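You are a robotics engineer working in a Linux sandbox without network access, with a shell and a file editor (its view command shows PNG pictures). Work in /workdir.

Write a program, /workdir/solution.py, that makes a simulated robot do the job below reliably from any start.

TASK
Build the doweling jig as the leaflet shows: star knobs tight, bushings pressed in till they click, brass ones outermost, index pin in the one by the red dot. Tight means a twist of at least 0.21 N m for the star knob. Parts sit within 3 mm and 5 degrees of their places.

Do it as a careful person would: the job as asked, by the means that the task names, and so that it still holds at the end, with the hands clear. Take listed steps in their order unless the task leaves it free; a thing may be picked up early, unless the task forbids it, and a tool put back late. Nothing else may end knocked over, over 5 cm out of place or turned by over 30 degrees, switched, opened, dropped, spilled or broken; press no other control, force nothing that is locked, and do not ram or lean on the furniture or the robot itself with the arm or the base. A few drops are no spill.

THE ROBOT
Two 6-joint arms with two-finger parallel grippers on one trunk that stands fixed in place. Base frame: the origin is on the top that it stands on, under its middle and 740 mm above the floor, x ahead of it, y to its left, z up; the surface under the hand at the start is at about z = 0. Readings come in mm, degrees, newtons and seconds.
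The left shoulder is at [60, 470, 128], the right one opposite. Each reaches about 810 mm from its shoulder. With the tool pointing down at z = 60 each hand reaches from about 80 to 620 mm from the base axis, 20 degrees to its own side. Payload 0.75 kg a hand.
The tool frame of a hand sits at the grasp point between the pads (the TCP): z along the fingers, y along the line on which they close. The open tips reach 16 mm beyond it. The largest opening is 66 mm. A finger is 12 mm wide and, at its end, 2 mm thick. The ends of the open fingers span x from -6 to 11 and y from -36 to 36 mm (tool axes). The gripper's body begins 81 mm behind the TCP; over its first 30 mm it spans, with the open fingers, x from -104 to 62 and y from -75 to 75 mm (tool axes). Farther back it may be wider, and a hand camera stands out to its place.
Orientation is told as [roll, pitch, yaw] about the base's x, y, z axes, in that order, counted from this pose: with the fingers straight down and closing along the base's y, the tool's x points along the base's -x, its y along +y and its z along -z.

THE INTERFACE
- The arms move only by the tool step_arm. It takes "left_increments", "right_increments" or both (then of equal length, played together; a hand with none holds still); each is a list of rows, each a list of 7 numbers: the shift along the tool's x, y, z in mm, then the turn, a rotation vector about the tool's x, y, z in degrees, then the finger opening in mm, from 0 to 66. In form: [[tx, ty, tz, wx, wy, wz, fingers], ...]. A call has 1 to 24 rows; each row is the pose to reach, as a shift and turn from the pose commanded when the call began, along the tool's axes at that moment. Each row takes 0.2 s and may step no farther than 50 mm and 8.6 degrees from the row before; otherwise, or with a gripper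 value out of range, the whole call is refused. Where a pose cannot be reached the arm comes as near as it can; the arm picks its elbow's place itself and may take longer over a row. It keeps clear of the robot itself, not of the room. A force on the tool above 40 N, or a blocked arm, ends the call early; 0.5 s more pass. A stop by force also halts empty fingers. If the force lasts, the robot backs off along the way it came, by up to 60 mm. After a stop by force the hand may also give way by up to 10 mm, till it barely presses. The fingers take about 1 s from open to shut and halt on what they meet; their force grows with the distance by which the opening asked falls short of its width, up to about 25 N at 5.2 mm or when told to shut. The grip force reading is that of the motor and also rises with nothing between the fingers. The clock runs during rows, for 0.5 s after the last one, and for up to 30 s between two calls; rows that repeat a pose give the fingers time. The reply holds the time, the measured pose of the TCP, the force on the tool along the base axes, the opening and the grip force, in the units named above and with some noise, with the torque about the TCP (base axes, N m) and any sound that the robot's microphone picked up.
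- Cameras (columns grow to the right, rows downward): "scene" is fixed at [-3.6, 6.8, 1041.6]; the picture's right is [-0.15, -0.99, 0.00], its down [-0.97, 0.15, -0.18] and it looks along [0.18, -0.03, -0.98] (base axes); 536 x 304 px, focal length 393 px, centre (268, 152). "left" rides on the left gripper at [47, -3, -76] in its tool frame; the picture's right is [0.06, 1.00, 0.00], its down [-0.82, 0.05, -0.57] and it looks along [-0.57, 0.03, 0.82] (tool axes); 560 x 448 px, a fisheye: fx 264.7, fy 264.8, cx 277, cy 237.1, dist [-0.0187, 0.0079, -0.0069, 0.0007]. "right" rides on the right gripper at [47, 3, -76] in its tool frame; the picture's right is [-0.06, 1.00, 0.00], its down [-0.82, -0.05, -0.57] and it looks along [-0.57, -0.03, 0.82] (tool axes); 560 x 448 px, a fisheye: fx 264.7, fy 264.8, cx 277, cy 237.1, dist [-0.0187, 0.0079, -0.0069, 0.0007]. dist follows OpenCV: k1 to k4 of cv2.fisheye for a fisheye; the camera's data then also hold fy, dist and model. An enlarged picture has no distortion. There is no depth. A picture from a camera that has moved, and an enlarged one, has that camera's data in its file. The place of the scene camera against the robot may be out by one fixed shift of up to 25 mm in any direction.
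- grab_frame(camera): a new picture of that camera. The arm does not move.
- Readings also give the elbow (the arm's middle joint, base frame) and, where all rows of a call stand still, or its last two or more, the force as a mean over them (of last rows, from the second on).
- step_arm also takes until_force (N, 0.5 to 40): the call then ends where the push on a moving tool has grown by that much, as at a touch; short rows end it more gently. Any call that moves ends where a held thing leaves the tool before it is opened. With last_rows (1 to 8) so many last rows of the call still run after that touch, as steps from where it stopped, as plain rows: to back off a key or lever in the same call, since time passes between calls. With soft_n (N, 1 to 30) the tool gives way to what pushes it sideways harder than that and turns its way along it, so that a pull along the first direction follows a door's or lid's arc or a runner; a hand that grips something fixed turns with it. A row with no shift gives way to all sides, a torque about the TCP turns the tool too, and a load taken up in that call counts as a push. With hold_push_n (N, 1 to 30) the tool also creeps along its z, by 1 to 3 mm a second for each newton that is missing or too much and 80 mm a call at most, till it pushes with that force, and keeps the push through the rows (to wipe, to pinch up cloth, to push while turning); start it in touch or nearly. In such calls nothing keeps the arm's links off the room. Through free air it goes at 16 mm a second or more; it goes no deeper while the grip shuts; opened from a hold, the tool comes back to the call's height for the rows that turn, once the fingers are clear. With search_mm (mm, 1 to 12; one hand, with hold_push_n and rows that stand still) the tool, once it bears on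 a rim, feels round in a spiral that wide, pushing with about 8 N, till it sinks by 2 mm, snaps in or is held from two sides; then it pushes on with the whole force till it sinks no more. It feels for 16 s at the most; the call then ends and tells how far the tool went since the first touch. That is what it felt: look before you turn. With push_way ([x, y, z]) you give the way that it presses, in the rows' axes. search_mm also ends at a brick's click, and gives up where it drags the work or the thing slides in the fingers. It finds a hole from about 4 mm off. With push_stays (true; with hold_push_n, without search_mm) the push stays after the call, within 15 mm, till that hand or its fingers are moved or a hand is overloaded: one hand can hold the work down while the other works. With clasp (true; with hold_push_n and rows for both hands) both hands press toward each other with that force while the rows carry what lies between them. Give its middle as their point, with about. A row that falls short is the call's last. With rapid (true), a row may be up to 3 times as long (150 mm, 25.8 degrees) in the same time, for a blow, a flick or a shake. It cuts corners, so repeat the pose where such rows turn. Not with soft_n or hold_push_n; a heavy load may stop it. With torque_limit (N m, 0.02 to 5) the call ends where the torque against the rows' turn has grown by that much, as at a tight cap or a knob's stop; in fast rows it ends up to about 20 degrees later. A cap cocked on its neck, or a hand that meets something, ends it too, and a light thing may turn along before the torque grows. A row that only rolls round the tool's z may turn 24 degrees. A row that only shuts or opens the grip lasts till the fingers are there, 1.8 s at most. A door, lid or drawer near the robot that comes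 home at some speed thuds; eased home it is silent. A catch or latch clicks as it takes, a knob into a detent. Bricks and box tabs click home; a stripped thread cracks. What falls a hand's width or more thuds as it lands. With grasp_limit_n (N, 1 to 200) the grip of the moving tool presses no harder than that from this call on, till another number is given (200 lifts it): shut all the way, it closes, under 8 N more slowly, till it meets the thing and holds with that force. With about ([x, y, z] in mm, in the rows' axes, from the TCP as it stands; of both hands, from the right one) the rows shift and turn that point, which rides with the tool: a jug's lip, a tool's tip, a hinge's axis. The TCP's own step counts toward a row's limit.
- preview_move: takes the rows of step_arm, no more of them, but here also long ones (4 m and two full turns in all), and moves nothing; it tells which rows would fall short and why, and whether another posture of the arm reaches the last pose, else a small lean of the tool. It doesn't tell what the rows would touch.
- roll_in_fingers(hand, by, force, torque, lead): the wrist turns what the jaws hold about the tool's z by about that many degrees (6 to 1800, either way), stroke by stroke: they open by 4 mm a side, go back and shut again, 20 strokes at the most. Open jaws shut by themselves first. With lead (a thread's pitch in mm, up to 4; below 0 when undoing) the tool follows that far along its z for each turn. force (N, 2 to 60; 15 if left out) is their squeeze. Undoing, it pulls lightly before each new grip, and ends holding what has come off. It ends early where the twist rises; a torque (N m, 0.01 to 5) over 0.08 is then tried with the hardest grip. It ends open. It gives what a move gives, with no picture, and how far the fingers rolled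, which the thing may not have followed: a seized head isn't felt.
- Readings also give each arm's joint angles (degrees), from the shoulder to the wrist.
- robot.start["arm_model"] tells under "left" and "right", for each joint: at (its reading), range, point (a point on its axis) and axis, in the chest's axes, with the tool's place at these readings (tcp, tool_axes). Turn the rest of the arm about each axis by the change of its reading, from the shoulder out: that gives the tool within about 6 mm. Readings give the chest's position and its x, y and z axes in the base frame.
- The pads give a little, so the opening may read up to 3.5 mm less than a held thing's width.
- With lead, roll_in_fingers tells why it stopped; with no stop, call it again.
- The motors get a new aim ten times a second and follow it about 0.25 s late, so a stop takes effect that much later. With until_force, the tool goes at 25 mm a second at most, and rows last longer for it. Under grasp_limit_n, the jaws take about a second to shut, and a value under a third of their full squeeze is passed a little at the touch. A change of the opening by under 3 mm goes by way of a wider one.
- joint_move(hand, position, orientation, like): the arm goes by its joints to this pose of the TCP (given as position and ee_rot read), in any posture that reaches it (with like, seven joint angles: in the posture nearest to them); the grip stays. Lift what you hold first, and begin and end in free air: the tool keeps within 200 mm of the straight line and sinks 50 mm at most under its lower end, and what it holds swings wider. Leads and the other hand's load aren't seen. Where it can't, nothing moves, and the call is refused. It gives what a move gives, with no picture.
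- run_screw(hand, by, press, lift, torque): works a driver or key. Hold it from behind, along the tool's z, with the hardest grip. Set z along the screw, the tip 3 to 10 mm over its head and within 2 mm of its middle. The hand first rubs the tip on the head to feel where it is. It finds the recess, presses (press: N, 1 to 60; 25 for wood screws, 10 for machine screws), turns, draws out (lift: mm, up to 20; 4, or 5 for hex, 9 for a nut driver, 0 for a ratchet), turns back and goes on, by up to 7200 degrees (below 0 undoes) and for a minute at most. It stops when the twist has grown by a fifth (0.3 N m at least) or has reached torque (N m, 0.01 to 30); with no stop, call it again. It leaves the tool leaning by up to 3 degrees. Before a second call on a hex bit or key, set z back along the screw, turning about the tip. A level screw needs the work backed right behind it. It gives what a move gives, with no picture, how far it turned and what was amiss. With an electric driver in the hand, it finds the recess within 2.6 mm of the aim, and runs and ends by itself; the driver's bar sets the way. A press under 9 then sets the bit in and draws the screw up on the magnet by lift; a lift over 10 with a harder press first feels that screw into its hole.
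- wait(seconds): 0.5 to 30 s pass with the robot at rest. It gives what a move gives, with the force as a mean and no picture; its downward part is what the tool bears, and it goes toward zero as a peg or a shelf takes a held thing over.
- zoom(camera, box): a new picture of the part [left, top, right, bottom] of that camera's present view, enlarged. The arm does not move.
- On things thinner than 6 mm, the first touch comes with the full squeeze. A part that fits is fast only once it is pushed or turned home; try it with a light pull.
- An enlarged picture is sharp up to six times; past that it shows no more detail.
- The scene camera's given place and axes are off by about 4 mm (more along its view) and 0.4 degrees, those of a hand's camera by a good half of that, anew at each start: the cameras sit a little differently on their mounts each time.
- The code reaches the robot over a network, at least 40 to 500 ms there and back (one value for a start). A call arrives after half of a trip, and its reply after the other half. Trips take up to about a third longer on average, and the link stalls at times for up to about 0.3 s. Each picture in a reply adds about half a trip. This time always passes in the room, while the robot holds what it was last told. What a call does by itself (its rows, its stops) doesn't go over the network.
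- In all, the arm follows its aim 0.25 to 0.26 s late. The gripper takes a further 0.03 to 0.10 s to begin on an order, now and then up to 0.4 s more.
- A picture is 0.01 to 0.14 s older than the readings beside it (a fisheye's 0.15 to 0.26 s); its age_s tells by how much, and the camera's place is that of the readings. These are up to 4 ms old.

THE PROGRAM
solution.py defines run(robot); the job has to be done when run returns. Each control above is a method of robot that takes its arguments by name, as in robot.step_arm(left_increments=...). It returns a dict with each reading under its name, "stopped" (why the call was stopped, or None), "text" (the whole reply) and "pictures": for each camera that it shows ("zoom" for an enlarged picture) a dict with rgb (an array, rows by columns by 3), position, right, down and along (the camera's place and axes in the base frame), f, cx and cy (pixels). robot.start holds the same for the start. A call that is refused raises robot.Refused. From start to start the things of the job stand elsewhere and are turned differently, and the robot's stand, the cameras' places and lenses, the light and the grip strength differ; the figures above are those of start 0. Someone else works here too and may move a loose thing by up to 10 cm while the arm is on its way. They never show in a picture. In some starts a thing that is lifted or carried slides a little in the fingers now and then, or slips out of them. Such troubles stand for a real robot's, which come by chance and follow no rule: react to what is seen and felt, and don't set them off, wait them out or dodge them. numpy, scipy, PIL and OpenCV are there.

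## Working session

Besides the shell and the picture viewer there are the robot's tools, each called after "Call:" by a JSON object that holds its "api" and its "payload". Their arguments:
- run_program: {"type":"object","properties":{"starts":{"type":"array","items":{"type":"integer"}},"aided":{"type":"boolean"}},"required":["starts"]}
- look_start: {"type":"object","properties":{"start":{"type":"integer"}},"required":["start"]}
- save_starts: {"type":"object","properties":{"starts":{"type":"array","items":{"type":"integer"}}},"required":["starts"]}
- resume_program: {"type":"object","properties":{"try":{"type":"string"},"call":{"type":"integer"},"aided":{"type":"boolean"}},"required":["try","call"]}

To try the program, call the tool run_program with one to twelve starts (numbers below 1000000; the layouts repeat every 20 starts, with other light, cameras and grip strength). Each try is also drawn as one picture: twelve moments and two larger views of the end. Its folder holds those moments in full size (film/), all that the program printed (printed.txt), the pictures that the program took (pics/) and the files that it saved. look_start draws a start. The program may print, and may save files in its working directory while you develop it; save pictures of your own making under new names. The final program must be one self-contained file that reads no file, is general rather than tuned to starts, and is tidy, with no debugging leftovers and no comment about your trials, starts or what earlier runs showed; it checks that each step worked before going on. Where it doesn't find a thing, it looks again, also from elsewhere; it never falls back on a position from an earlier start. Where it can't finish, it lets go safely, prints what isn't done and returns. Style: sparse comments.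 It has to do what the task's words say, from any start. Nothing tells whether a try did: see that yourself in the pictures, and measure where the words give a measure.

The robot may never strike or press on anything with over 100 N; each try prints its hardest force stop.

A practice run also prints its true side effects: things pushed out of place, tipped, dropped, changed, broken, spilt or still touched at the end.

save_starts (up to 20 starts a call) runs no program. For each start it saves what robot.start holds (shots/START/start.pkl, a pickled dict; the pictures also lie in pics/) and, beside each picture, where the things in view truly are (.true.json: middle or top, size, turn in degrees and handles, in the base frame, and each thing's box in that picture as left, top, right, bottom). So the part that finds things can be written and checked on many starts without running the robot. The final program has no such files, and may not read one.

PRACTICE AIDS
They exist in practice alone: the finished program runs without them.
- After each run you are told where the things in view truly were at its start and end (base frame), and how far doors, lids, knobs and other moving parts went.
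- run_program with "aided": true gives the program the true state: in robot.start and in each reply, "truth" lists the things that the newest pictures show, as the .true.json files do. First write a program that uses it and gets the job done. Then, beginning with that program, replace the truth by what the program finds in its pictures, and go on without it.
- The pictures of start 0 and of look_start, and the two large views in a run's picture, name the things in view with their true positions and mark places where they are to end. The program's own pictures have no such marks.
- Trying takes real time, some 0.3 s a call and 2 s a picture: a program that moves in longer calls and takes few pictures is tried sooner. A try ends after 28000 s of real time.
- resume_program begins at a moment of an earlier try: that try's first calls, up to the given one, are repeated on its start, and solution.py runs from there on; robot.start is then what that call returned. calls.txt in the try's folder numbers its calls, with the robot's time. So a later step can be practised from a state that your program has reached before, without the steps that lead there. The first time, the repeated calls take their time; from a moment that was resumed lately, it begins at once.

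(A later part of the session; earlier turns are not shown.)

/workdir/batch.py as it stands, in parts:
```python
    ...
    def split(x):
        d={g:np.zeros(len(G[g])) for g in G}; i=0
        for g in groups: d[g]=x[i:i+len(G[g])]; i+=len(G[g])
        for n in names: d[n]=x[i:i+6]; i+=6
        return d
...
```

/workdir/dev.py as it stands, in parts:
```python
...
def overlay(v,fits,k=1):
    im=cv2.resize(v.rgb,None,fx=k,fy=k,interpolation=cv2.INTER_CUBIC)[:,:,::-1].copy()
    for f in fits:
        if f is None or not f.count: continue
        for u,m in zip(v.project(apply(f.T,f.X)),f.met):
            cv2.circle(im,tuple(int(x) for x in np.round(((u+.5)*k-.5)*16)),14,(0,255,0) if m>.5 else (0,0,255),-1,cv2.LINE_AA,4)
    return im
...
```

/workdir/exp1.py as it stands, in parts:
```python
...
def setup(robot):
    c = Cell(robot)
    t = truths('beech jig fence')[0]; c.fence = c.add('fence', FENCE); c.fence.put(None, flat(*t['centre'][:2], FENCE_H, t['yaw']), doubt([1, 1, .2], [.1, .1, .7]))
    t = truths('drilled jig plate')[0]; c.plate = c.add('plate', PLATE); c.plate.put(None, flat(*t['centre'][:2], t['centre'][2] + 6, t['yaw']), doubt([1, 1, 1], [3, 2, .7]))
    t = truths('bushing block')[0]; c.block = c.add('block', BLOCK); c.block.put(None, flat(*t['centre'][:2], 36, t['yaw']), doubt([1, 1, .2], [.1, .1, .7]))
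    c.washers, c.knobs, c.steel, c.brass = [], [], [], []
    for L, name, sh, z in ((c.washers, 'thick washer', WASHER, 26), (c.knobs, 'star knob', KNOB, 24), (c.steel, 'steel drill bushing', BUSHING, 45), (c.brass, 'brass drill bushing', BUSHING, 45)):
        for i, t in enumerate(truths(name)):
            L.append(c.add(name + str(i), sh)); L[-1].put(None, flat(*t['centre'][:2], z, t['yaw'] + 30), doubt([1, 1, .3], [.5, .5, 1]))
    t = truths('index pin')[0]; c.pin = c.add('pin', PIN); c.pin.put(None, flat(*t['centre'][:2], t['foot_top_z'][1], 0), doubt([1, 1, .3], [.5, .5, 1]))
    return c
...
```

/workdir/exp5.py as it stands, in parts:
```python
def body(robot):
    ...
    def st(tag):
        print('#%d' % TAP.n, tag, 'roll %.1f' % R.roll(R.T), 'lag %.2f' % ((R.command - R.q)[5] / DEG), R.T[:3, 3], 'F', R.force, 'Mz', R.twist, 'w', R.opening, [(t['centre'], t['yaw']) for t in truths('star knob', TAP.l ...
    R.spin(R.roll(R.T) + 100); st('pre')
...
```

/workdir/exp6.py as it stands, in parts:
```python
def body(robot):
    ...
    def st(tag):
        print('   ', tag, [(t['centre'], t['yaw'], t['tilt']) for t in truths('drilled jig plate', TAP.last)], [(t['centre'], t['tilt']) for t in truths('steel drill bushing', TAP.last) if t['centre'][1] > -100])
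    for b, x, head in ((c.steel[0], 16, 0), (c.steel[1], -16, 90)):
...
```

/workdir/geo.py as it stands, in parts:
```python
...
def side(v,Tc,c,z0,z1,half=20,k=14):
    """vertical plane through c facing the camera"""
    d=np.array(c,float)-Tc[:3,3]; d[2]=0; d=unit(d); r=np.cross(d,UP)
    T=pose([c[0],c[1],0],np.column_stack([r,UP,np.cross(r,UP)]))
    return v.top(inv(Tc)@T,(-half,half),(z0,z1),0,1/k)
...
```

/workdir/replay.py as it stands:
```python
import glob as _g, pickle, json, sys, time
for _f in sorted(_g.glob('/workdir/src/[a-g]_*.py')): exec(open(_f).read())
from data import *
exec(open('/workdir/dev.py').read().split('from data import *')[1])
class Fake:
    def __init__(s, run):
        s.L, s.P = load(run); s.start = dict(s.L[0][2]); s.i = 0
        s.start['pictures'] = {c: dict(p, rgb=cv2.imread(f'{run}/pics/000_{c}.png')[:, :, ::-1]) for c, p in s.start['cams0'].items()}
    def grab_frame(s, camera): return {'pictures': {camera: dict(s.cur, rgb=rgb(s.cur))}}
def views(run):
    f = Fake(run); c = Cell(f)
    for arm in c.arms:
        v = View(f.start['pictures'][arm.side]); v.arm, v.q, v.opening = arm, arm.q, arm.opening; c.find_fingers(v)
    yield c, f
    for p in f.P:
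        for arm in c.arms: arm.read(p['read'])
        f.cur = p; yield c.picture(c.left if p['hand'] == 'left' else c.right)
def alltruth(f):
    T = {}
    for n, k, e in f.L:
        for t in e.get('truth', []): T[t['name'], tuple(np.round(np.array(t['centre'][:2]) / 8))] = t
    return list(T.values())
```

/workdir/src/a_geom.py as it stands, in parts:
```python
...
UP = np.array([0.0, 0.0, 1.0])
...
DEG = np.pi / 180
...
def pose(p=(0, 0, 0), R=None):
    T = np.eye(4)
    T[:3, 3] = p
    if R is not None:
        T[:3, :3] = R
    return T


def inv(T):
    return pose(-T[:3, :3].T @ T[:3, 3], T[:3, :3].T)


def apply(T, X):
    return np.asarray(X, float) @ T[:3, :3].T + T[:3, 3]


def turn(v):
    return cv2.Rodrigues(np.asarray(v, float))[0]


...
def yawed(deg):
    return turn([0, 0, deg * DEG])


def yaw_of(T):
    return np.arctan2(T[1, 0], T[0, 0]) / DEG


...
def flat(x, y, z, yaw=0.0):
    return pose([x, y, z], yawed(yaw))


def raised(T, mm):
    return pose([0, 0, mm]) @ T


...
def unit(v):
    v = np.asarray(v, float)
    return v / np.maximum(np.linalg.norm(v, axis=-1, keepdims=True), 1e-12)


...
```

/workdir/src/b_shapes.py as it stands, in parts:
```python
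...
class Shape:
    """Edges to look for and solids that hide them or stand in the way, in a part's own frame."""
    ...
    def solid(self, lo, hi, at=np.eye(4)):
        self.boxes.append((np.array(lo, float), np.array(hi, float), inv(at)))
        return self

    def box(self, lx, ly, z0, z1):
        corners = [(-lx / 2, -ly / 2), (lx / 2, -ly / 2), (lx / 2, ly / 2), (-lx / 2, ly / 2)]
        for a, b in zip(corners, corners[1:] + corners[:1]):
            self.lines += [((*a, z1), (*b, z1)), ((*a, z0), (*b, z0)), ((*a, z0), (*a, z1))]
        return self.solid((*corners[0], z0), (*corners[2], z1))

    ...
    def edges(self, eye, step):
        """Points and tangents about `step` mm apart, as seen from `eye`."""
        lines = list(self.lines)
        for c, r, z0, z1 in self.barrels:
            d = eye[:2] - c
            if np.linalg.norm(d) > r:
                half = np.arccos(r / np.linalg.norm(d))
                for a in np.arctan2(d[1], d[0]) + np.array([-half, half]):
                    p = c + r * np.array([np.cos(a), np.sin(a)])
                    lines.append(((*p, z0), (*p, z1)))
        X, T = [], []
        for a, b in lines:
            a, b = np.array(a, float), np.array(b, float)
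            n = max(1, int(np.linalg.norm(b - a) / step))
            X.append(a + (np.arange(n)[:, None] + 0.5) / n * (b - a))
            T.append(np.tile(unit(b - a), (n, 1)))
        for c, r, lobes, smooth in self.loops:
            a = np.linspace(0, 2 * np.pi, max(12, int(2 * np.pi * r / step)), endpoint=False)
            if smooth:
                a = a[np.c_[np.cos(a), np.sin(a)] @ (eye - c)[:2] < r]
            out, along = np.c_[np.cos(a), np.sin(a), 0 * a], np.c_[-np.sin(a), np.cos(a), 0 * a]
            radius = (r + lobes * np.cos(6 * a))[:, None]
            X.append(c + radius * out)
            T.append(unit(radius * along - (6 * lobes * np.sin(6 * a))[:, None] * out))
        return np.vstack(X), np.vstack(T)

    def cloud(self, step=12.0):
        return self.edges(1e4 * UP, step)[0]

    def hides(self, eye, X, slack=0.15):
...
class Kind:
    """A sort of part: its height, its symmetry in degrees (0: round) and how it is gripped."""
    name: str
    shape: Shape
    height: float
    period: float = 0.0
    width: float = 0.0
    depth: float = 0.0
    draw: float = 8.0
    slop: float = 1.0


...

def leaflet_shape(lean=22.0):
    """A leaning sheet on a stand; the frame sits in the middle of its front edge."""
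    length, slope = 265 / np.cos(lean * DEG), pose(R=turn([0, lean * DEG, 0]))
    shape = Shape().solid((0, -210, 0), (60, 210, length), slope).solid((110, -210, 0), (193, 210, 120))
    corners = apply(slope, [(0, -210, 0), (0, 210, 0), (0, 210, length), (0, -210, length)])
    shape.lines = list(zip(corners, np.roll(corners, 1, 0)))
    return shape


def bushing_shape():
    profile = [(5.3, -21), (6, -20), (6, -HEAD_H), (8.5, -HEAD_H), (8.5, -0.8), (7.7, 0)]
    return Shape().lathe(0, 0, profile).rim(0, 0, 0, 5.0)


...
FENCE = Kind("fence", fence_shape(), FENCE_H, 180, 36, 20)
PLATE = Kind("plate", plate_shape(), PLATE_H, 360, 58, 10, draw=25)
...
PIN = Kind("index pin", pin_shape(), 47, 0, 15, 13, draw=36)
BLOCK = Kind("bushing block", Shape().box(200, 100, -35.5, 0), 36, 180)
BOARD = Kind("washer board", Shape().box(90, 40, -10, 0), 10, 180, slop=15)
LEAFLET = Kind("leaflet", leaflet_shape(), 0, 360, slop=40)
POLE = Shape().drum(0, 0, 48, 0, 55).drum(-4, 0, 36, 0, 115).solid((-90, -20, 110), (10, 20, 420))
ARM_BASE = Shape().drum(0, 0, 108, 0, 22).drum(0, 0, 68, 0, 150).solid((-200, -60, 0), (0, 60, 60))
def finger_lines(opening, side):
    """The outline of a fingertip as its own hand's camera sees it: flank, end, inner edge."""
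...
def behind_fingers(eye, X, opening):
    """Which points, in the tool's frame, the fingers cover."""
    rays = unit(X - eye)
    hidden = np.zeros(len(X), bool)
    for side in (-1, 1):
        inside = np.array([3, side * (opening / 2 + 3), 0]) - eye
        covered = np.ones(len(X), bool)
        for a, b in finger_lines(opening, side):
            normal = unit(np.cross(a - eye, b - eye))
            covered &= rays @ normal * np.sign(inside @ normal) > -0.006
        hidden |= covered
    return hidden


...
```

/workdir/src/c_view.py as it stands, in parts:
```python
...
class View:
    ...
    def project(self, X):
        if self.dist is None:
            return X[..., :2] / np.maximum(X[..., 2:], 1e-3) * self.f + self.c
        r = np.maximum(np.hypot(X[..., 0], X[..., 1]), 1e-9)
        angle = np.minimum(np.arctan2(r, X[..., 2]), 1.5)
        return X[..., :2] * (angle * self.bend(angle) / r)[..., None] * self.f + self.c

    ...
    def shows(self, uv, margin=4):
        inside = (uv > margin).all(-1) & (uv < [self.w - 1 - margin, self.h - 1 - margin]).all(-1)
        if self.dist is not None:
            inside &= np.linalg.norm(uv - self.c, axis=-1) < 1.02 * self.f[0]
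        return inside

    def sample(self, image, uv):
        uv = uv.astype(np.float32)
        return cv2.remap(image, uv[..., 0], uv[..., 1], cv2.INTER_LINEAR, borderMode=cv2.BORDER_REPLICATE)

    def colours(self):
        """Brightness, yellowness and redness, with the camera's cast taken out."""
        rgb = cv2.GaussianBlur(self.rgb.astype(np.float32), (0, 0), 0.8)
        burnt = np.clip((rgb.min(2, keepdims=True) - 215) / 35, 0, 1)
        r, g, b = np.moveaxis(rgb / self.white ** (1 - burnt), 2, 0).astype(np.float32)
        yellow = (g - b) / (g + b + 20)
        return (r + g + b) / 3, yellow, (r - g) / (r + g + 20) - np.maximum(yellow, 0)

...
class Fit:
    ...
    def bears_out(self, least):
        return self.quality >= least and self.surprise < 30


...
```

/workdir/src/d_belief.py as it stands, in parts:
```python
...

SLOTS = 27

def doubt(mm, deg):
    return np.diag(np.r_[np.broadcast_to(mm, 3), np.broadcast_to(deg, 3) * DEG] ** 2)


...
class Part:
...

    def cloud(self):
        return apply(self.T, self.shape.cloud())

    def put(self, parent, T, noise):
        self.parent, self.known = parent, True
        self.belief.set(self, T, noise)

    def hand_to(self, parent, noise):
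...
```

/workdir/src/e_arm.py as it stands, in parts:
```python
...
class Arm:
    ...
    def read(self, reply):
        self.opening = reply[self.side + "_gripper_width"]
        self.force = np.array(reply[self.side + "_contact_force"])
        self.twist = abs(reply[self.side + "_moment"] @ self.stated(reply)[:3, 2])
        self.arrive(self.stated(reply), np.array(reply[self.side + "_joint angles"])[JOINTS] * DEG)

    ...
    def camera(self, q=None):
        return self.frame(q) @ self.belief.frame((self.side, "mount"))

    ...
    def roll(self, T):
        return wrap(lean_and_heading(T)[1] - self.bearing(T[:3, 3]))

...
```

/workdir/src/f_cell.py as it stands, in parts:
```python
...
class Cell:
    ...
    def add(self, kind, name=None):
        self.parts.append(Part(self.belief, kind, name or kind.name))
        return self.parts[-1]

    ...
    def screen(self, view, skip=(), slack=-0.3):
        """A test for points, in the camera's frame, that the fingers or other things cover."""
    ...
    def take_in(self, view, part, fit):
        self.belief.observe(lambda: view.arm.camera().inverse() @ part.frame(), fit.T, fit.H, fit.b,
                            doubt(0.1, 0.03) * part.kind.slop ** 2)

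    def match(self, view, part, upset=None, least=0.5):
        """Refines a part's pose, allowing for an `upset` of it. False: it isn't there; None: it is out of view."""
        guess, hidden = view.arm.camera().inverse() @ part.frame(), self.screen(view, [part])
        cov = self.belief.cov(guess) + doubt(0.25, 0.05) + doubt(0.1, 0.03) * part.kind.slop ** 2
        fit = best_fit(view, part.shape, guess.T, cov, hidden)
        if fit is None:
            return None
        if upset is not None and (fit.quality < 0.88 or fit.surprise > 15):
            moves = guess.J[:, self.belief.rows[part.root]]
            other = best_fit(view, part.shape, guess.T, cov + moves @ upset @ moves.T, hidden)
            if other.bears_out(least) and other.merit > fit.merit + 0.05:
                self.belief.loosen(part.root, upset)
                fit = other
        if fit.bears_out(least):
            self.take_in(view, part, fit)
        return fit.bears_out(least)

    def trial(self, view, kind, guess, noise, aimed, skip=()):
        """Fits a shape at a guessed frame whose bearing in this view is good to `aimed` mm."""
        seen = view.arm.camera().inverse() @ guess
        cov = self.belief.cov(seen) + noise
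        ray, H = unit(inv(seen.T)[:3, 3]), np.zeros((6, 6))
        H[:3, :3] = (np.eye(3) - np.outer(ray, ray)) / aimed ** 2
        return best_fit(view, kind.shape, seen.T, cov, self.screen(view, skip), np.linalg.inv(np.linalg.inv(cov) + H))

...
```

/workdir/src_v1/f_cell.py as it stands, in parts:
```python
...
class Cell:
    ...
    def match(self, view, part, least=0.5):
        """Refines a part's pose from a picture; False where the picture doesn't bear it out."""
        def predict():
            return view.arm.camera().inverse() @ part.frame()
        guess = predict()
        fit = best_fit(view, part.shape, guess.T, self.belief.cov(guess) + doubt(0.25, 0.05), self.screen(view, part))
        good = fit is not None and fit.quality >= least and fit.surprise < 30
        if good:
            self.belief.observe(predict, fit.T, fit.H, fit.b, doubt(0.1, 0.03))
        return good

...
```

View /workdir/view/a.png

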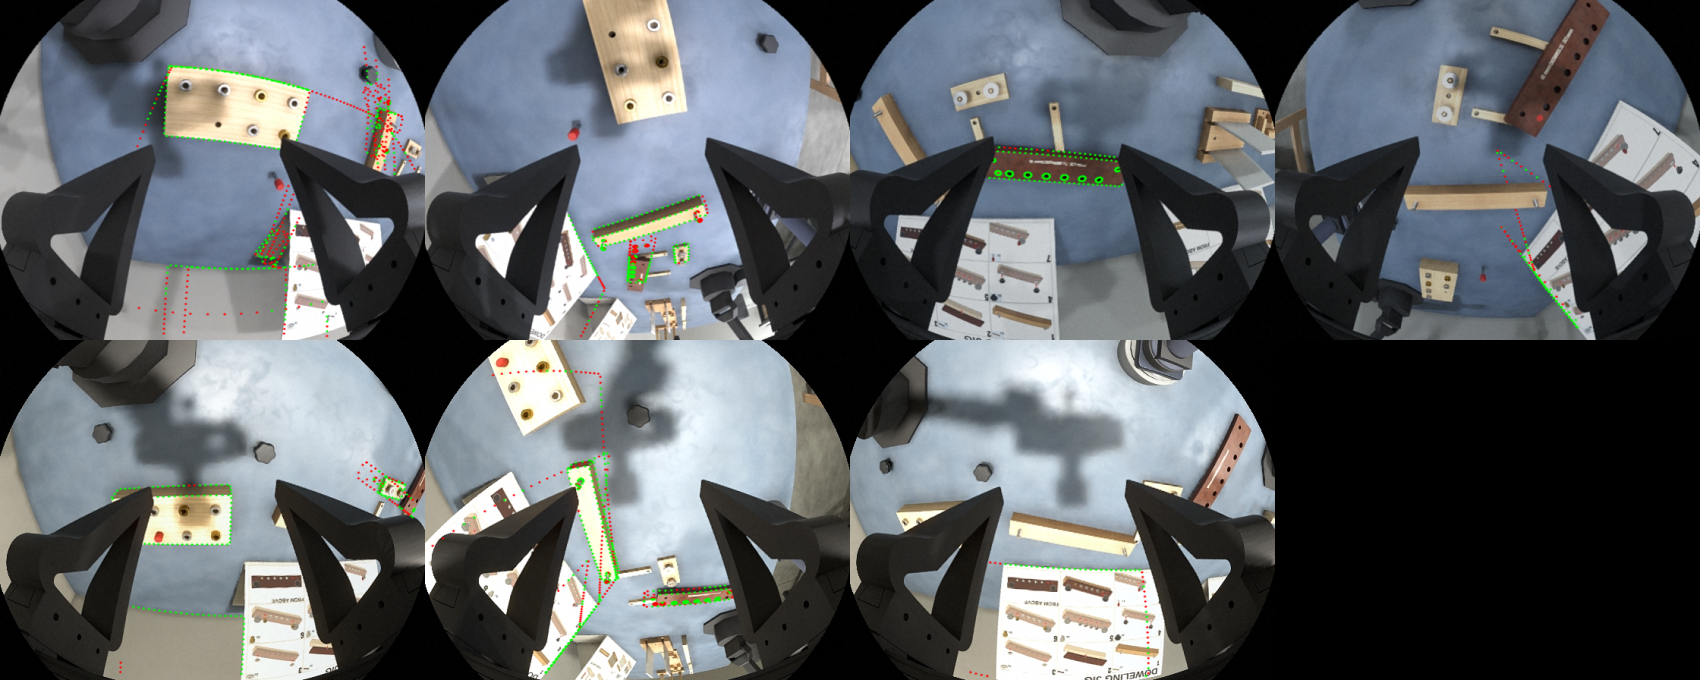

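```bash
cd /workdir; python - <<'E'
s=open('src/b_shapes.py').read()
s=s.replace('''        covered = np.ones(len(X), bool)
        for a, b in finger_lines(opening, side):
            normal = unit(np.cross(a - eye, b - eye))
            covered &= rays @ normal * np.sign(inside @ normal) > -0.006
        hidden |= covered
''','''        normals = [unit(np.cross(a - eye, b - eye)) for a, b in finger_lines(opening, side)]
        flank, end, inner = (rays @ normal * np.sign(inside @ normal) > -0.006 for normal in normals)
        hidden |= (flank | (rays @ [-0.82, 0, -0.57] > 0.02)) & end & inner
''')
i=s.index('def leaflet_shape'); j=s.index('def bushing_shape')
s=s[:i]+s[j:]
s=s.replace('''BOARD = Kind("washer board", Shape().box(90, 40, -10, 0), 10, 180, slop=15)
LEAFLET = Kind("leaflet", leaflet_shape(), 0, 360, slop=40)
''','''
# The leaflet leans back from its frame, which sits in the middle of its front edge.
SLOPE = pose(R=turn([0, 22 * DEG, 0]))
LEAFLET = Shape().solid((0, -210, 0), (60, 210, 286), SLOPE).solid((110, -210, 0), (193, 210, 120))
''')
s=s.replace('    slop: float = 1.0\n','')
open('src/b_shapes.py','w').write(s)
s=open('src/f_cell.py').read()
s=s.replace('doubt(0.1, 0.03) * part.kind.slop ** 2)','doubt(0.1, 0.03))').replace(' + doubt(0.1, 0.03) * part.kind.slop ** 2','')
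open('src/f_cell.py','w').write(s)
s=open('src/d_belief.py').read()
s=s.replace('SLOTS = 27','SLOTS = 24')
open('src/d_belief.py','w').write(s)
E
cat > src/g_search.py <<'E'


# ---------------------------------------------------------------- finding things

def ring(lx, ly, z, step):
    return Shape().box(lx, ly, z, z).edges(UP, step)[0][::2]


def grid(xs, ys, z):
    return np.stack(np.meshgrid(xs, ys, [z], indexing="ij"), -1)[:, :, 0]


def peaks(score, size, least, count):
    found = np.argwhere((score == ndimage.maximum_filter(score, size)) & (score > least))
    return sorted(map(tuple, found), key=lambda index: -score[index])[:count]


class Scan:
    """A wide picture, to be searched for what the known things do not explain."""

    def __init__(self, cell, view):
        self.cell, self.view = cell, view
        self.refresh()
        bright, yellow, red = view.colours()
        light = bright / np.median(bright[self.free > 0])
        paper = np.clip((light - 1) / 0.25, -1, 1) + np.clip(yellow / 0.03 + 1, -1, 1)
        self.features = {"shade": 0.5 * np.log(bright + 10), "yellow": 3 * yellow, "red": 3 * red, "paper": paper / 2,
                         "wood": np.clip(yellow / 0.06, -1, 1), "brown": np.clip(red / 0.08, -1, 1)}

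    def refresh(self):
        view = self.view
        self.camera = view.arm.camera(view.q).T
        uv = grid(np.arange(1, view.w, 4), np.arange(1, view.h, 4), 0)[..., :2].reshape(-1, 2)
        rays = view.rays(uv)
        sink = np.maximum(-rays @ self.camera[2, :3], 0.15)
        free = view.shows(uv, 6) & ~self.cell.screen(view, slack=-4)(rays * (self.camera[2, 3] / sink)[:, None])
        free = cv2.erode(free.reshape(-1, len(range(1, view.h, 4))).T.astype(np.float32), np.ones((2, 2)))
        self.free = cv2.resize(free, (view.w, view.h), interpolation=cv2.INTER_NEAREST)

    def at(self, X, names, reach):
        """These features at points of the room, and last whether the points are in sight."""
        image = np.dstack([self.features[name] * self.free for name in names] + [self.free]).astype(np.float32)
        near = np.linalg.norm((X - self.camera[:3, 3])[..., :2], axis=-1, keepdims=True) < reach
        return self.view.sample(image, self.view.project(apply(inv(self.camera), X))) * near

    def specks(self, z=12.0):
        """Small things on the table: how plainly each shows, and a point on the ray to it."""
        xs, ys = (c + np.arange(-420, 421, 2.0) for c in self.camera[:2, 3])
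        image, score = self.at(grid(xs, ys, z), ["shade", "yellow", "red"], 410), 0
        for r in (3.5, 5.5, 8.0):
            inner, outer = cv2.GaussianBlur(image, (0, 0), 0.45 * r), cv2.GaussianBlur(image, (0, 0), 1.2)
            around = np.stack([np.roll(outer, np.rint((1.3 * r + 3) * np.array([np.cos(a), np.sin(a)])).astype(int),
                                       (0, 1)) for a in np.arange(12) * np.pi / 6])
            seen = around[..., 3] > 0.97
            contrast = np.sort(np.where(seen, np.linalg.norm((around - inner)[..., :3], axis=-1), 9), 0)[2]
            bare = np.where(seen, around[..., 1], 0).sum(0) < 0.03 * seen.sum(0)
            score = np.maximum(score, contrast * (inner[..., 3] > 0.97) * (seen.sum(0) > 7) * bare)
        return [(score[i, j], np.array([xs[i], ys[j], z])) for i, j in peaks(score, 17, 0.1, 8)]


def pooled(scans, X, name, reach):
    """A feature's mean over all scans that show the points, and whether any does."""
    total = sum(scan.at(X, [name], reach) for scan in scans)
    return total / np.maximum(total[..., 1:], 1)


def hunt(scans, name, inside, outside, yaws, reach=520.0, span=((-60, 620), (-600, 600)), step=4.0):
    """The places, best first, where a feature is high at the inside points and low at the outside ones."""
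    pad = int(np.linalg.norm(outside[:, :2], axis=1).max() / step) + 2
    xs, ys = (np.arange(lo - pad * step, hi + pad * step, step) for lo, hi in span)
    layers = {z: pooled(scans, grid(xs, ys, z), name, reach) for z in {*inside[:, 2], *outside[:, 2]}}
    n, m, scores = len(xs) - 2 * pad, len(ys) - 2 * pad, []
    for yaw in yaws:
        score = 0
        for sign, points in ((1, inside), (-1, outside)):
            cells = np.rint(points @ yawed(yaw).T / step).astype(int) + pad
            total = sum(layers[z][i:i + n, j:j + m] for z, (i, j, _) in zip(points[:, 2], cells)) / len(points)
            score = score + np.where(total[..., 1] > 0.65, sign * total[..., 0] / (0.3 + 0.7 * total[..., 1]), -9)
        scores.append(score)
    scores = np.array(scores)
    return [(scores[:, i, j].max(), flat(xs[i + pad], ys[j + pad], 0, yaws[scores[:, i, j].argmax()]))
            for i, j in peaks(scores.max(0), int(pad * 0.7) * 2 + 1, 0.6, 3)]


def hunt_slabs(scans, name, lx, ly, top):
    inside = np.vstack([ring(lx - 10, ly - 10, z, lx / 8) for z in (0.2 * top, 0.8 * top)])
    outside = ring(lx + 12 + top, ly + 12 + top, top / 2, lx / 16)
    return hunt(scans, name, inside, outside, np.arange(0, 180, 4))


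def hunt_leaflets(scans):
    sides = [(0, y, z) for z in (10, 70, 140) for y in (-1, 1)]
    inside = apply(SLOPE, [(0, y, z) for z in (6, 70, 140) for y in np.linspace(-203, 203, 9)])
    outside = np.vstack([[(-8, y, 0) for y in np.linspace(-200, 200, 14)],
                         *(apply(SLOPE, np.multiply(sides, [1, y, 1])) for y in (219, 235))])
    return hunt(scans, "paper", inside.round(), outside.round(), np.arange(-30, 31, 2), 700, ((280, 640), (-400, 900)))
E
cat > det1.py <<'E'
exec(open('replay.py').read())
NAMES={'fence':'beech jig fence','plate':'drilled jig plate','bushing block':'bushing block','leaflet':'leaflet'}
ims=[]
for run in sys.argv[1:]:
    g=views('runs/013_start'+run); c,f=next(g); TR=alltruth(f); t0=time.time()
    parts=[c.add(k) for k in (BLOCK,FENCE,PLATE)]; out=[]; scans=[]
    for n,v in enumerate(g):
        v.fits=[]; line=''
        for p in parts:
            if p.known and c.match(v,p) is not None and not c.match(v,p): line+=' %s!'%p.name[:2]
        s=Scan(c,v); scans.append(s)
        for p in parts:
            k=p.kind
            if p.known: continue
            noise=doubt([50,50,.2],[.1,.1,4])
            if k is PLATE: G=[(sc,raised(T,21)) for sc,T in hunt_slabs([s],'brown',260,58,22)]; noise=doubt([50,50,4],[6,2.5,4])
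            else: G=[(sc,raised(T,k.height)) for sc,T in hunt_slabs([s],'wood',*(k.shape.boxes[0][1][:2]*2),k.height)]
            for sc,T in G:
                F=[(c.trial(v,k,T@flat(0,0,0,a),noise,5),a) for a in ((0,180) if k is PLATE else (0,))]
                F=[x for x in F if x[0]]
                if not F: continue
                fit,a=max(F,key=lambda x:x[0].merit); v.fits.append(fit)
                line+=' [%s %.1f q%s n%d]'%(p.name[:2],sc,'/'.join('%.2f'%x[0].quality for x in F),fit.count)
                if fit.bears_out(.72):
                    p.put(None,T@flat(0,0,0,a),noise); c.take_in(v,p,fit); s.refresh(); break
        if line: out.append('%s%d'%(v.arm.side[0],n)+line)
    print(run,' '.join(out))
    def err(name,p): 
        T=[t for t in TR if t['name']==name]
        if not T: return '?',None
        t=min(T,key=lambda t:np.linalg.norm(t['centre'][:2]-p[:2])); return (p[:2]-t['centre'][:2]).round().astype(int).tolist(),t
    for s in scans: s.refresh()
    o=[(p.name[:2],err(NAMES[p.name],p.T[:3,3])[0]) for p in parts if p.known]
    for sc,T in hunt_leaflets(scans):
        e,t=err('leaflet',apply(T,[96,0,0])); o.append(('L%.2f'%sc,e,round(yaw_of(T)-t['yaw']-90)))
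        if sc>.85: c.fixtures.append((LEAFLET,T))
    for s in scans: s.refresh()
    W=np.mean([t['centre'][:2] for t in TR if t['name']=='thick washer'],0)
    for sc,T in hunt_slabs(scans,'wood',90,40,10): o.append(('W%.2f'%sc,(T[:2,3]-W).round().astype(int).tolist()))
    print('   ',*o,'%.0fs'%(time.time()-t0))
    S=sorted([x for s in scans for x in s.specks()],key=lambda x:-x[0]); U=[]
    for sc,p in S:
        for u in U:
            if np.linalg.norm(u[1]-p)<30: u[2]+=1; break
        else: U.append([sc,p,1])
    def what(p):
        t=min(TR,key=lambda t:np.linalg.norm(t['centre'][:2]-p[:2])); return t['name'].split()[-1] if np.linalg.norm(t['centre'][:2]-p[:2])<40 else '%.0f,%.0f'%tuple(p[:2])
    print('    ',' '.join('%s:%.2fx%d'%(what(p),sc,n) for sc,p,n in U[:11]))
    ys=np.arange(-520,-900,-6.); M=pooled([s for s in scans if s.view.arm is c.right],grid(np.arange(200,520,8.),ys,0),'wood',600)
    b=M[...,0].sum(0)/(M[...,1].sum(0)+1e-3); print('     wall',ys[np.argmax(b>b[0]/2)],b[0].round(2),b[np.argmax(b>b[0]/2)+3].round(2),'W y',W[1])
E
(python det1.py 20 21 23 24 26 27 > /tmp/1.txt &  python det1.py 28 30 33 35 36 39 > /tmp/2.txt; wait); cat /tmp/1.txt /tmp/2.txt | tr -d "',"
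```

```text
20 r0 [bu 1.9 q0.95 n107] [fe 0.7 q0.37 n75] [fe 0.7 q0.37 n86] [fe 0.7 q0.32 n125] r1 [fe 1.9 q0.76 n138] l6 [pl 1.5 q0.97/0.62 n172]
    (bu [7 0]) (fe [5 -3]) (pl [6 -4]) (L1.49 [7 -3] -1) (L0.79 [36 670] 7) (L0.64 [167 -414] 37) (W1.69 [6 -6]) (W1.00 [94 -14]) (W0.85 [94 118]) 6s
     pin:1.42x6 knob:0.60x6 knob:0.53x4 296335:0.47x6 262204:0.47x5 242339:0.45x6 192683:0.41x4 washer:0.38x8 washer:0.37x6 washer:0.37x2 -115-210:0.31x3
     wall -634.0 -1.0 0.09 W y 230.0
21 r0 [bu 1.8 q0.93 n97] [fe 0.8 q0.89 n49] l6 [pl 1.4 q0.65/0.84 n219]
    (bu [3 13]) (fe [-2 10]) (pl [-10 11]) (L1.33 [-1 17] 1) (L0.97 [16 726] 9) (L0.62 [244 -438] 9) (W1.77 [-8 8]) (W0.91 [80 4]) (W0.69 [64 92]) 6s
     knob:0.50x6 knob:0.46x6 189272:0.44x9 249272:0.43x6 184386:0.43x4 washer:0.40x10 washer:0.33x8 190689:0.33x3 282679:0.31x2 -155116:0.30x1 -155192:0.29x1
     wall -574.0 -1.0 0.24 W y 280.0
23 r0 [bu 1.7 q0.99 n91] r1 [fe 1.7 q0.92 n157] l6 [pl 1.4 q0.96/0.61 n223]
28 r0 [bu 1.5 q0.99 n69] [fe 0.7 q0.49 n127] [fe 0.7 q0.42 n113] r1 [fe 1.5 q0.88 n150] [pl 1.1 q0.68/0.62 n167] r4 [pl 0.7 q0.83/0.69 n123] l7 fe! l8 fe! l9 fe! l10 fe! l11 fe!
    (bu [4 -8]) (fe [13 -8]) (pl [-42 12]) (L1.36 [54 643] -3) (L0.90 [18 -6] -1) (W1.06 [72 444]) (W1.04 [156 444]) (W0.90 [-8 476]) 7s
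     knob:0.57x4 272154:0.51x6 279193:0.50x4 382476:0.48x1 washer:0.46x10 33844:0.44x8 234514:0.43x4 291483:0.37x4 washer:0.37x3 stile:0.36x1 knob:0.36x6
     wall -796.0 -0.95 0.04 W y 80.0
30 r0 [bu 1.6 q0.98 n100] r1 [fe 1.8 q0.77 n131] [pl 0.7 q0.52/0.60 n158] [pl 0.6 q0.49/0.38 n137] r4 [pl 0.7 q0.51/0.55 n154] l6 [pl 1.5 q0.64/0.96 n218]
    (bu [1 0]) (fe [-2 0]) (pl [-3 -1]) (L1.48 [1 3] 0) (L1.11 [45 582] 2) (L0.71 [257 -402] 2) (W1.67 [-4 -2]) (W0.63 [96 -54]) 7s
     pin:1.34x4 knob:0.49x7 255209:0.47x4 knob:0.46x8 140663:0.45x2 262337:0.44x4 280629:0.44x2 washer:0.38x9 198626:0.35x2 washer:0.31x6 -150180:0.30x3
     wall -640.0 -1.0 0.2 W y 230.0
33 r0 [bu 1.7 q0.99 n107] [fe 1.5 q0.74 n108] r5 [pl 0.7 q0.51/0.57 n158] l6 bu! [pl 1.5 q0.95/0.62 n177]
    (bu [-3 -2]) (fe [-5 -3]) (pl [-7 -3]) (L1.40 [-2 1] 1) (L0.96 [-7 -9] 2) (W1.42 [-4 -4]) (W1.13 [80 -20]) (W0.98 [124 416]) 6s
     knob:0.57x7 194289:0.44x6 washer:0.40x9 259157:0.39x2 knob:0.39x7 197575:0.37x2 washer:0.35x5 137603:0.33x1 299575:0.33x2 washer:0.30x4 -172181:0.27x1
     wall -694.0 -1.0 0.26 W y 180.0
35 r0 [bu 1.5 q0.91 n111] [fe 1.5 q0.61 n92] r1 [fe 1.2 q0.52 n90] [fe 0.7 q0.21 n125] r2 bu! [fe 0.7 q0.49 n95] [fe 0.6 q0.54 n127] r3 [fe 1.4 q0.81 n84] r4 bu! fe! r5 bu! fe! l6 [pl 1.5 q0.53/0.80 n150] l9 pl! l10 fe! pl! l11 pl!
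    (bu [-28 -9]) (fe [-18 -2]) (pl [15 18]) (L0.94 [44 666] -4) (L0.83 [17 -15] 0) (W1.04 [6 -4]) (W0.90 [138 -60]) (W0.87 [142 -416]) 5s
     pin:1.33x3 348181:0.60x6 314191:0.60x2 298252:0.51x3 435-189:0.49x3 knob:0.45x1 105342:0.44x1 313377:0.43x3 133-152:0.43x3 363663:0.43x2 247383:0.42x3
     wall -610.0 -1.0 -0.45 W y 280.0
36 r0 [bu 1.6 q0.96 n83] r1 [fe 0.7 q0.46 n85] r2 bu! [fe 0.8 q0.41 n90] r3 [fe 1.8 q0.70 n127] r4 [fe 1.5 q0.61 n132] [fe 1.0 q0.47 n120] [pl 1.5 q0.54/0.97 n181] l6 bu! [fe 0.9 q0.43 n146] l7 [fe 1.9 q0.79 n172]
    (bu [1 1]) (fe [0 -1]) (pl [-1 -2]) (L1.38 [4 7] 1) (L0.90 [45 655] 11) (W1.60 [-2 0]) (W1.01 [82 108]) (W0.82 [86 -8]) 5s
     knob:0.59x5 255683:0.58x2 knob:0.55x3 knob:0.52x8 308256:0.47x2 338678:0.46x1 191703:0.44x1 242256:0.44x5 308390:0.44x4 238386:0.44x4 washer:0.38x8
     wall -592.0 -0.95 0.08 W y 280.0
39 r0 [bu 1.5 q0.98 n90] r2 [fe 0.6 q0.30 n81] r3 [fe 0.9 q0.53 n81] r4 [fe 1.2 q0.63 n76] r5 [fe 0.7 q0.41 n87] [fe 0.6 q0.27 n118] l6 [fe 1.7 q0.55 n152] [pl 1.4 q0.66/0.98 n183] l7 [fe 1.7 q0.89 n132]
    (bu [11 9]) (fe [6 9]) (pl [4 8]) (L1.35 [10 12] 0) (L0.93 [31 595] -8) (W1.42 [8 8]) 5s
     pin:1.34x4 pin:1.26x2 knob:0.73x7 304699:0.48x2 knob:0.46x8 239715:0.45x2 283388:0.37x3 bushing:0.36x2 washer:0.35x5 362679:0.34x2 240-359:0.33x2
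     wall -580.0 -0.94 0.16 W y 280.0Traceback (most recent call last):
  File "/workdir/det1.py", line 35, in <module>
    e,t=err('leaflet',apply(T,[96,0,0])); o.append(('L%.2f'%sc,e,round(yaw_of(T)-t['yaw']-90)))
                                                                                 ~^^^^^^^
TypeError: 'NoneType' object is not subscriptable
```

```bash
cd /workdir; python - <<'E'
s=open('src/b_shapes.py').read()
s=s.replace('''        for c, r, lobes, smooth in self.loops:
            a = np.linspace(0, 2 * np.pi, max(12, int(2 * np.pi * r / step)), endpoint=False)
''','''        for c, r, lobes, smooth in self.loops:
            a = np.linspace(0, 2 * np.pi, max(int(14 * min(r / step, 1)), int(2 * np.pi * r / step)), endpoint=False)
            a = a[:len(a) * (len(a) > 5)]
''')
s=s.replace('''            if np.linalg.norm(d) > r:
''','''            if np.linalg.norm(d) > r > step / 5:
''')
s=s.replace('''        X, T = [], []
        for a, b in lines:''','''        X, T = [np.zeros((0, 3))], [np.zeros((0, 3))]
        for a, b in lines:''')
s=s.replace('''    def cloud(self, step=12.0):
        return self.edges(1e4 * UP, step)[0]
''','''    def cloud(self):
        """Points that mark out the shape."""
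        rims = [c + r * yawed(a)[0] for c, r, _, _ in self.loops for a in range(0, 360, 60 if r > 7 else 120)]
        feet = [(*c, z0) for c, _, z0, _ in self.drums]
        edges = [p for a, b in self.lines for p in np.linspace(a, b, int(np.linalg.norm(np.subtract(a, b)) / 22) + 1)]
        return np.array(rims + feet + edges)
''')
open('src/b_shapes.py','w').write(s)
s=open('det1.py').read()
s=s.replace("if p.known and c.match(v,p) is not None and not c.match(v,p): line+=' %s!'%p.name[:2]","""if p.known:
                ok=c.match(v,p)
                if ok is not None: v.fits.append(LAST); line+=' %s%s%.2f/%d'%(p.name[:2],'+' if ok else '!',LAST.quality,LAST.count)""")
s=s.replace("ims=[]\n","""ims=[]
_b=best_fit
def best_fit(*a):
    global LAST; LAST=_b(*a); return LAST
""")
s=s.replace("if fit.bears_out(.72):","if fit.bears_out(.8) and sc>1.2:").replace("for sc,T in G:","for sc,T in [g for g in G if g[0]>.9]:")
s=s.replace("        if line: out","        ims.append(overlay(v,v.fits))\n        if line: out")
s=s[:s.index("    for s in scans: s.refresh()")]+"    print('     ',[(p.name[:2],err(NAMES[p.name],p.T[:3,3])[0]) for p in parts if p.known])\nsheet(ims[:12],4)\n"
open('det2.py','w').write(s)
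E
(python det2.py 20 21 23 24 26 27 > /tmp/1.txt &  (python det2.py  28 30 33 36 39; sleep 5; python det2.py 35) > /tmp/2.txt; wait); cat /tmp/1.txt /tmp/2.txt | tr -d "',"
```

```text
20 r0 [bu 1.9 q0.95 n107] r1 bu+1.00/61 [fe 1.9 q0.92 n78] r2 bu+1.00/71 fe+0.89/46 r3 bu!0.89/94 fe+0.72/55 r4 bu+0.58/91 fe!0.21/73 r5 bu+0.65/92 l6 fe+1.00/47 [pl 1.4 q0.96/0.64 n142] l7 bu+1.00/46 fe+0.98/95 pl+0.99/172 l8 fe+0.93/73 pl+0.89/85 l9 fe+1.00/64 pl+0.98/173 l10 bu+1.00/40 fe+0.91/129 pl+0.94/53 l11 fe+0.93/91 pl+0.89/163
      [(bu [-9 2]) (fe [-7 0]) (pl [-4 -2])]
21 r0 [bu 1.8 q0.93 n97] r1 bu+0.93/107 [fe 1.9 q0.98 n84] r2 bu+1.00/56 fe+0.89/36 r3 bu+1.00/80 fe+1.00/43 r4 bu+1.00/42 fe+0.98/43 r5 bu+0.99/103 fe+0.77/43 l6 fe+0.98/40 [pl 1.4 q0.68/0.86 n185] l7 bu+0.95/60 fe+0.96/89 pl+0.83/35 l8 fe+0.91/35 pl+0.77/64 l9 fe+0.98/41 pl+0.80/165 l10 fe+0.97/115 pl+0.98/111 l11 fe+0.92/51 pl+0.86/123
      [(bu [-2 6]) (fe [-5 4]) (pl [-10 5])]
23 r0 [bu 1.7 q0.99 n91] r1 bu+1.00/66 [fe 1.7 q0.99 n97] r2 bu+1.00/27 fe+0.85/80 r3 bu+0.90/115 fe+0.94/67 r4 bu+0.98/47 fe+0.96/89 r5 bu+0.97/76 fe+0.95/93 l6 [pl 1.4 q0.97/0.68 n197] l7 bu+1.00/37 fe+0.95/78 pl+0.99/169 l8 fe+0.91/46 pl+0.98/177 l9 fe+1.00/19 pl+0.73/192 l10 fe+1.00/40 pl+0.91/111 l11 fe+0.94/18 pl+0.82/153
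      [(bu [-2 4]) (fe [-6 5]) (pl [-9 3])]
24 r0 [bu 1.5 q0.82 n92] r1 bu+0.80/94 [fe 1.8 q0.94 n73] r2 bu+0.78/76 fe+0.90/31 r3 bu+0.87/90 fe+0.50/36 r4 bu+0.68/101 fe!0.35/69 r5 bu+0.59/80 fe!0.07/49 l6 bu!0.00/0 fe+0.97/62 [pl 1.8 q0.59/1.00 n189] l7 bu+0.98/48 fe+0.80/97 pl+0.99/109 l8 fe+1.00/26 pl+0.99/70 l9 bu+0.86/14 fe+0.94/34 pl+0.93/171 l10 bu+0.90/42 fe+0.94/125 pl+0.98/89 l11 fe+0.88/33 pl+0.97/163
      [(bu [-7 11]) (fe [-4 12]) (pl [1 11])]
26 r0 [bu 1.9 q0.98 n96] r1 bu+0.89/45 [fe 1.9 q0.91 n100] r2 bu+0.94/33 fe+0.90/127 r3 bu+0.98/110 fe+0.92/106 r4 bu+0.96/70 fe+0.98/91 r5 bu+0.97/71 fe+0.96/93 l6 [pl 1.5 q0.69/1.00 n154] l7 bu+0.97/37 fe+0.89/76 pl+0.98/174 l8 fe+0.95/76 pl+0.96/201 l9 bu+0.89/18 fe+1.00/61 pl+0.80/179 l10 bu+0.97/29 fe+0.95/43 pl+1.00/98 l11 fe+0.97/32 pl+0.99/130
      [(bu [-1 -6]) (fe [3 -8]) (pl [9 -5])]
27 r0 [bu 1.8 q0.99 n104] [fe 1.1 q0.65 n48] r1 bu!0.47/94 [fe 1.9 q0.97 n79] r2 bu+0.52/88 fe+0.91/34 r3 bu+0.50/97 r4 bu!0.47/81 fe!0.29/123 r5 bu+0.58/92 fe!0.24/58 l6 fe+0.93/67 [pl 1.2 q0.62/0.59 n116] l7 bu+0.53/46 fe+0.70/60 [pl 0.9 q0.73/0.60 n111] l8 fe!0.43/39 l9 bu+0.66/29 l10 bu+0.51/15 fe+0.66/120 l11 fe+0.80/51 [pl 0.9 q0.92/0.74 n96]
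      [(bu [0 6]) (fe [-15 10])]
28 r0 [bu 1.5 q0.99 n69] r1 bu+0.96/69 [fe 1.5 q0.98 n100] [pl 1.1 q0.65/0.65 n56] r2 bu+0.93/14 fe+1.00/107 r3 bu+1.00/80 fe+0.75/100 r4 bu+1.00/31 fe+0.99/88 r5 bu+0.98/80 fe+0.98/96 l6 [pl 1.2 q0.99/0.67 n156] l7 bu+1.00/48 fe+0.99/73 pl+0.97/194 l8 fe+0.94/77 pl+0.99/217 l9 fe+0.95/43 pl+0.97/154 l10 fe+0.91/56 pl+0.99/151 l11 fe+0.90/39 pl+0.99/191
      [(bu [-6 0]) (fe [-5 0]) (pl [-5 0])]
30 r0 [bu 1.6 q0.98 n100] r1 bu+1.00/84 [fe 1.8 q0.94 n72] r2 bu+0.82/101 fe+0.98/49 r3 bu+0.97/77 fe+0.95/40 r4 bu+0.88/85 fe+0.97/29 r5 bu+0.87/90 fe+0.94/17 l6 bu+0.84/19 fe+0.94/34 [pl 1.5 q0.67/0.96 n192] l7 bu+0.97/63 fe+0.95/129 pl+0.99/137 l8 fe+0.94/137 pl+0.99/166 l9 bu+0.91/34 fe+0.98/109 pl+1.00/166 l10 bu+0.87/23 fe+1.00/78 pl+1.00/164 l11 fe+0.96/123 pl+0.97/154
      [(bu [1 -1]) (fe [-2 -1]) (pl [-2 -2])]
33 r0 [bu 1.7 q0.99 n107] [fe 1.5 q0.74 n74] r1 bu+0.99/115 [fe 1.5 q0.96 n68] r2 bu+0.83/107 fe+0.96/28 r3 bu+0.94/98 fe+0.65/17 r4 bu+1.00/77 fe+0.91/129 r5 bu+0.91/116 fe+0.90/48 l6 bu+0.74/13 fe!0.29/85 [pl 1.4 q0.80/0.59 n154] l7 bu!0.23/60 fe!0.33/63 pl!0.34/198 l8 bu!0.33/24 fe!0.11/20 pl!0.30/172 l9 bu!0.26/37 fe!0.22/44 pl!0.24/173 l10 fe!0.18/65 pl!0.36/99 l11 fe!0.39/45 pl!0.30/162
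      [(bu [15 -12]) (fe [24 -8]) (pl [-39 -55])]
36 r0 [bu 1.6 q0.96 n83] r1 bu+0.96/83 r2 bu!0.19/53 r3 bu+0.97/92 [fe 1.8 q0.93 n69] r4 bu+1.00/53 fe+1.00/39 [pl 1.5 q0.79/0.96 n115] r5 bu+0.90/94 fe+0.90/30 l6 bu+0.60/29 fe!0.32/50 pl!0.34/68 l7 bu!0.47/53 fe!0.36/134 pl!0.27/140 l8 bu+0.56/26 fe!0.30/139 pl!0.34/140 l9 bu+0.52/42 fe!0.35/77 pl!0.27/95 l10 fe!0.32/129 pl!0.27/176 l11 fe!0.43/107 pl!0.30/164
      [(bu [-15 2]) (fe [-27 0]) (pl [-29 -17])]
39 r0 [bu 1.5 q0.98 n90] r1 bu+0.99/97 r2 bu+0.98/91 r3 bu+0.99/110 r4 bu+0.94/63 [fe 1.2 q0.98 n45] r5 bu+0.87/103 fe+0.96/23 l6 fe+0.95/41 [pl 1.4 q0.68/0.97 n155] l7 bu+0.96/54 fe+0.93/70 pl+1.00/132 l8 fe+0.96/70 pl+0.83/76 l9 fe+0.96/83 pl+0.98/173 l10 fe+0.99/67 pl+0.83/86 l11 fe+0.99/78 pl+0.94/163
      [(bu [9 5]) (fe [6 6]) (pl [6 5])]
35 r0 [bu 1.5 q0.91 n111] [fe 1.5 q0.82 n66] r1 bu+0.60/75 fe+0.60/62 r2 bu+0.54/76 fe+0.67/48 r3 bu+0.81/98 fe!0.28/48 r4 bu!0.33/84 fe!0.36/123 r5 bu!0.38/92 fe!0.31/149 l6 fe+1.00/23 [pl 1.5 q0.47/0.82 n123] l7 bu+0.95/60 fe+0.77/73 pl+0.91/130 l8 fe+0.75/27 pl+0.59/47 l9 fe+0.83/24 pl!0.44/207 l10 bu+0.56/34 fe!0.14/58 pl!0.37/50 l11 pl!0.35/144
      [(bu [-14 -3]) (fe [-37 -2]) (pl [13 22])]
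```

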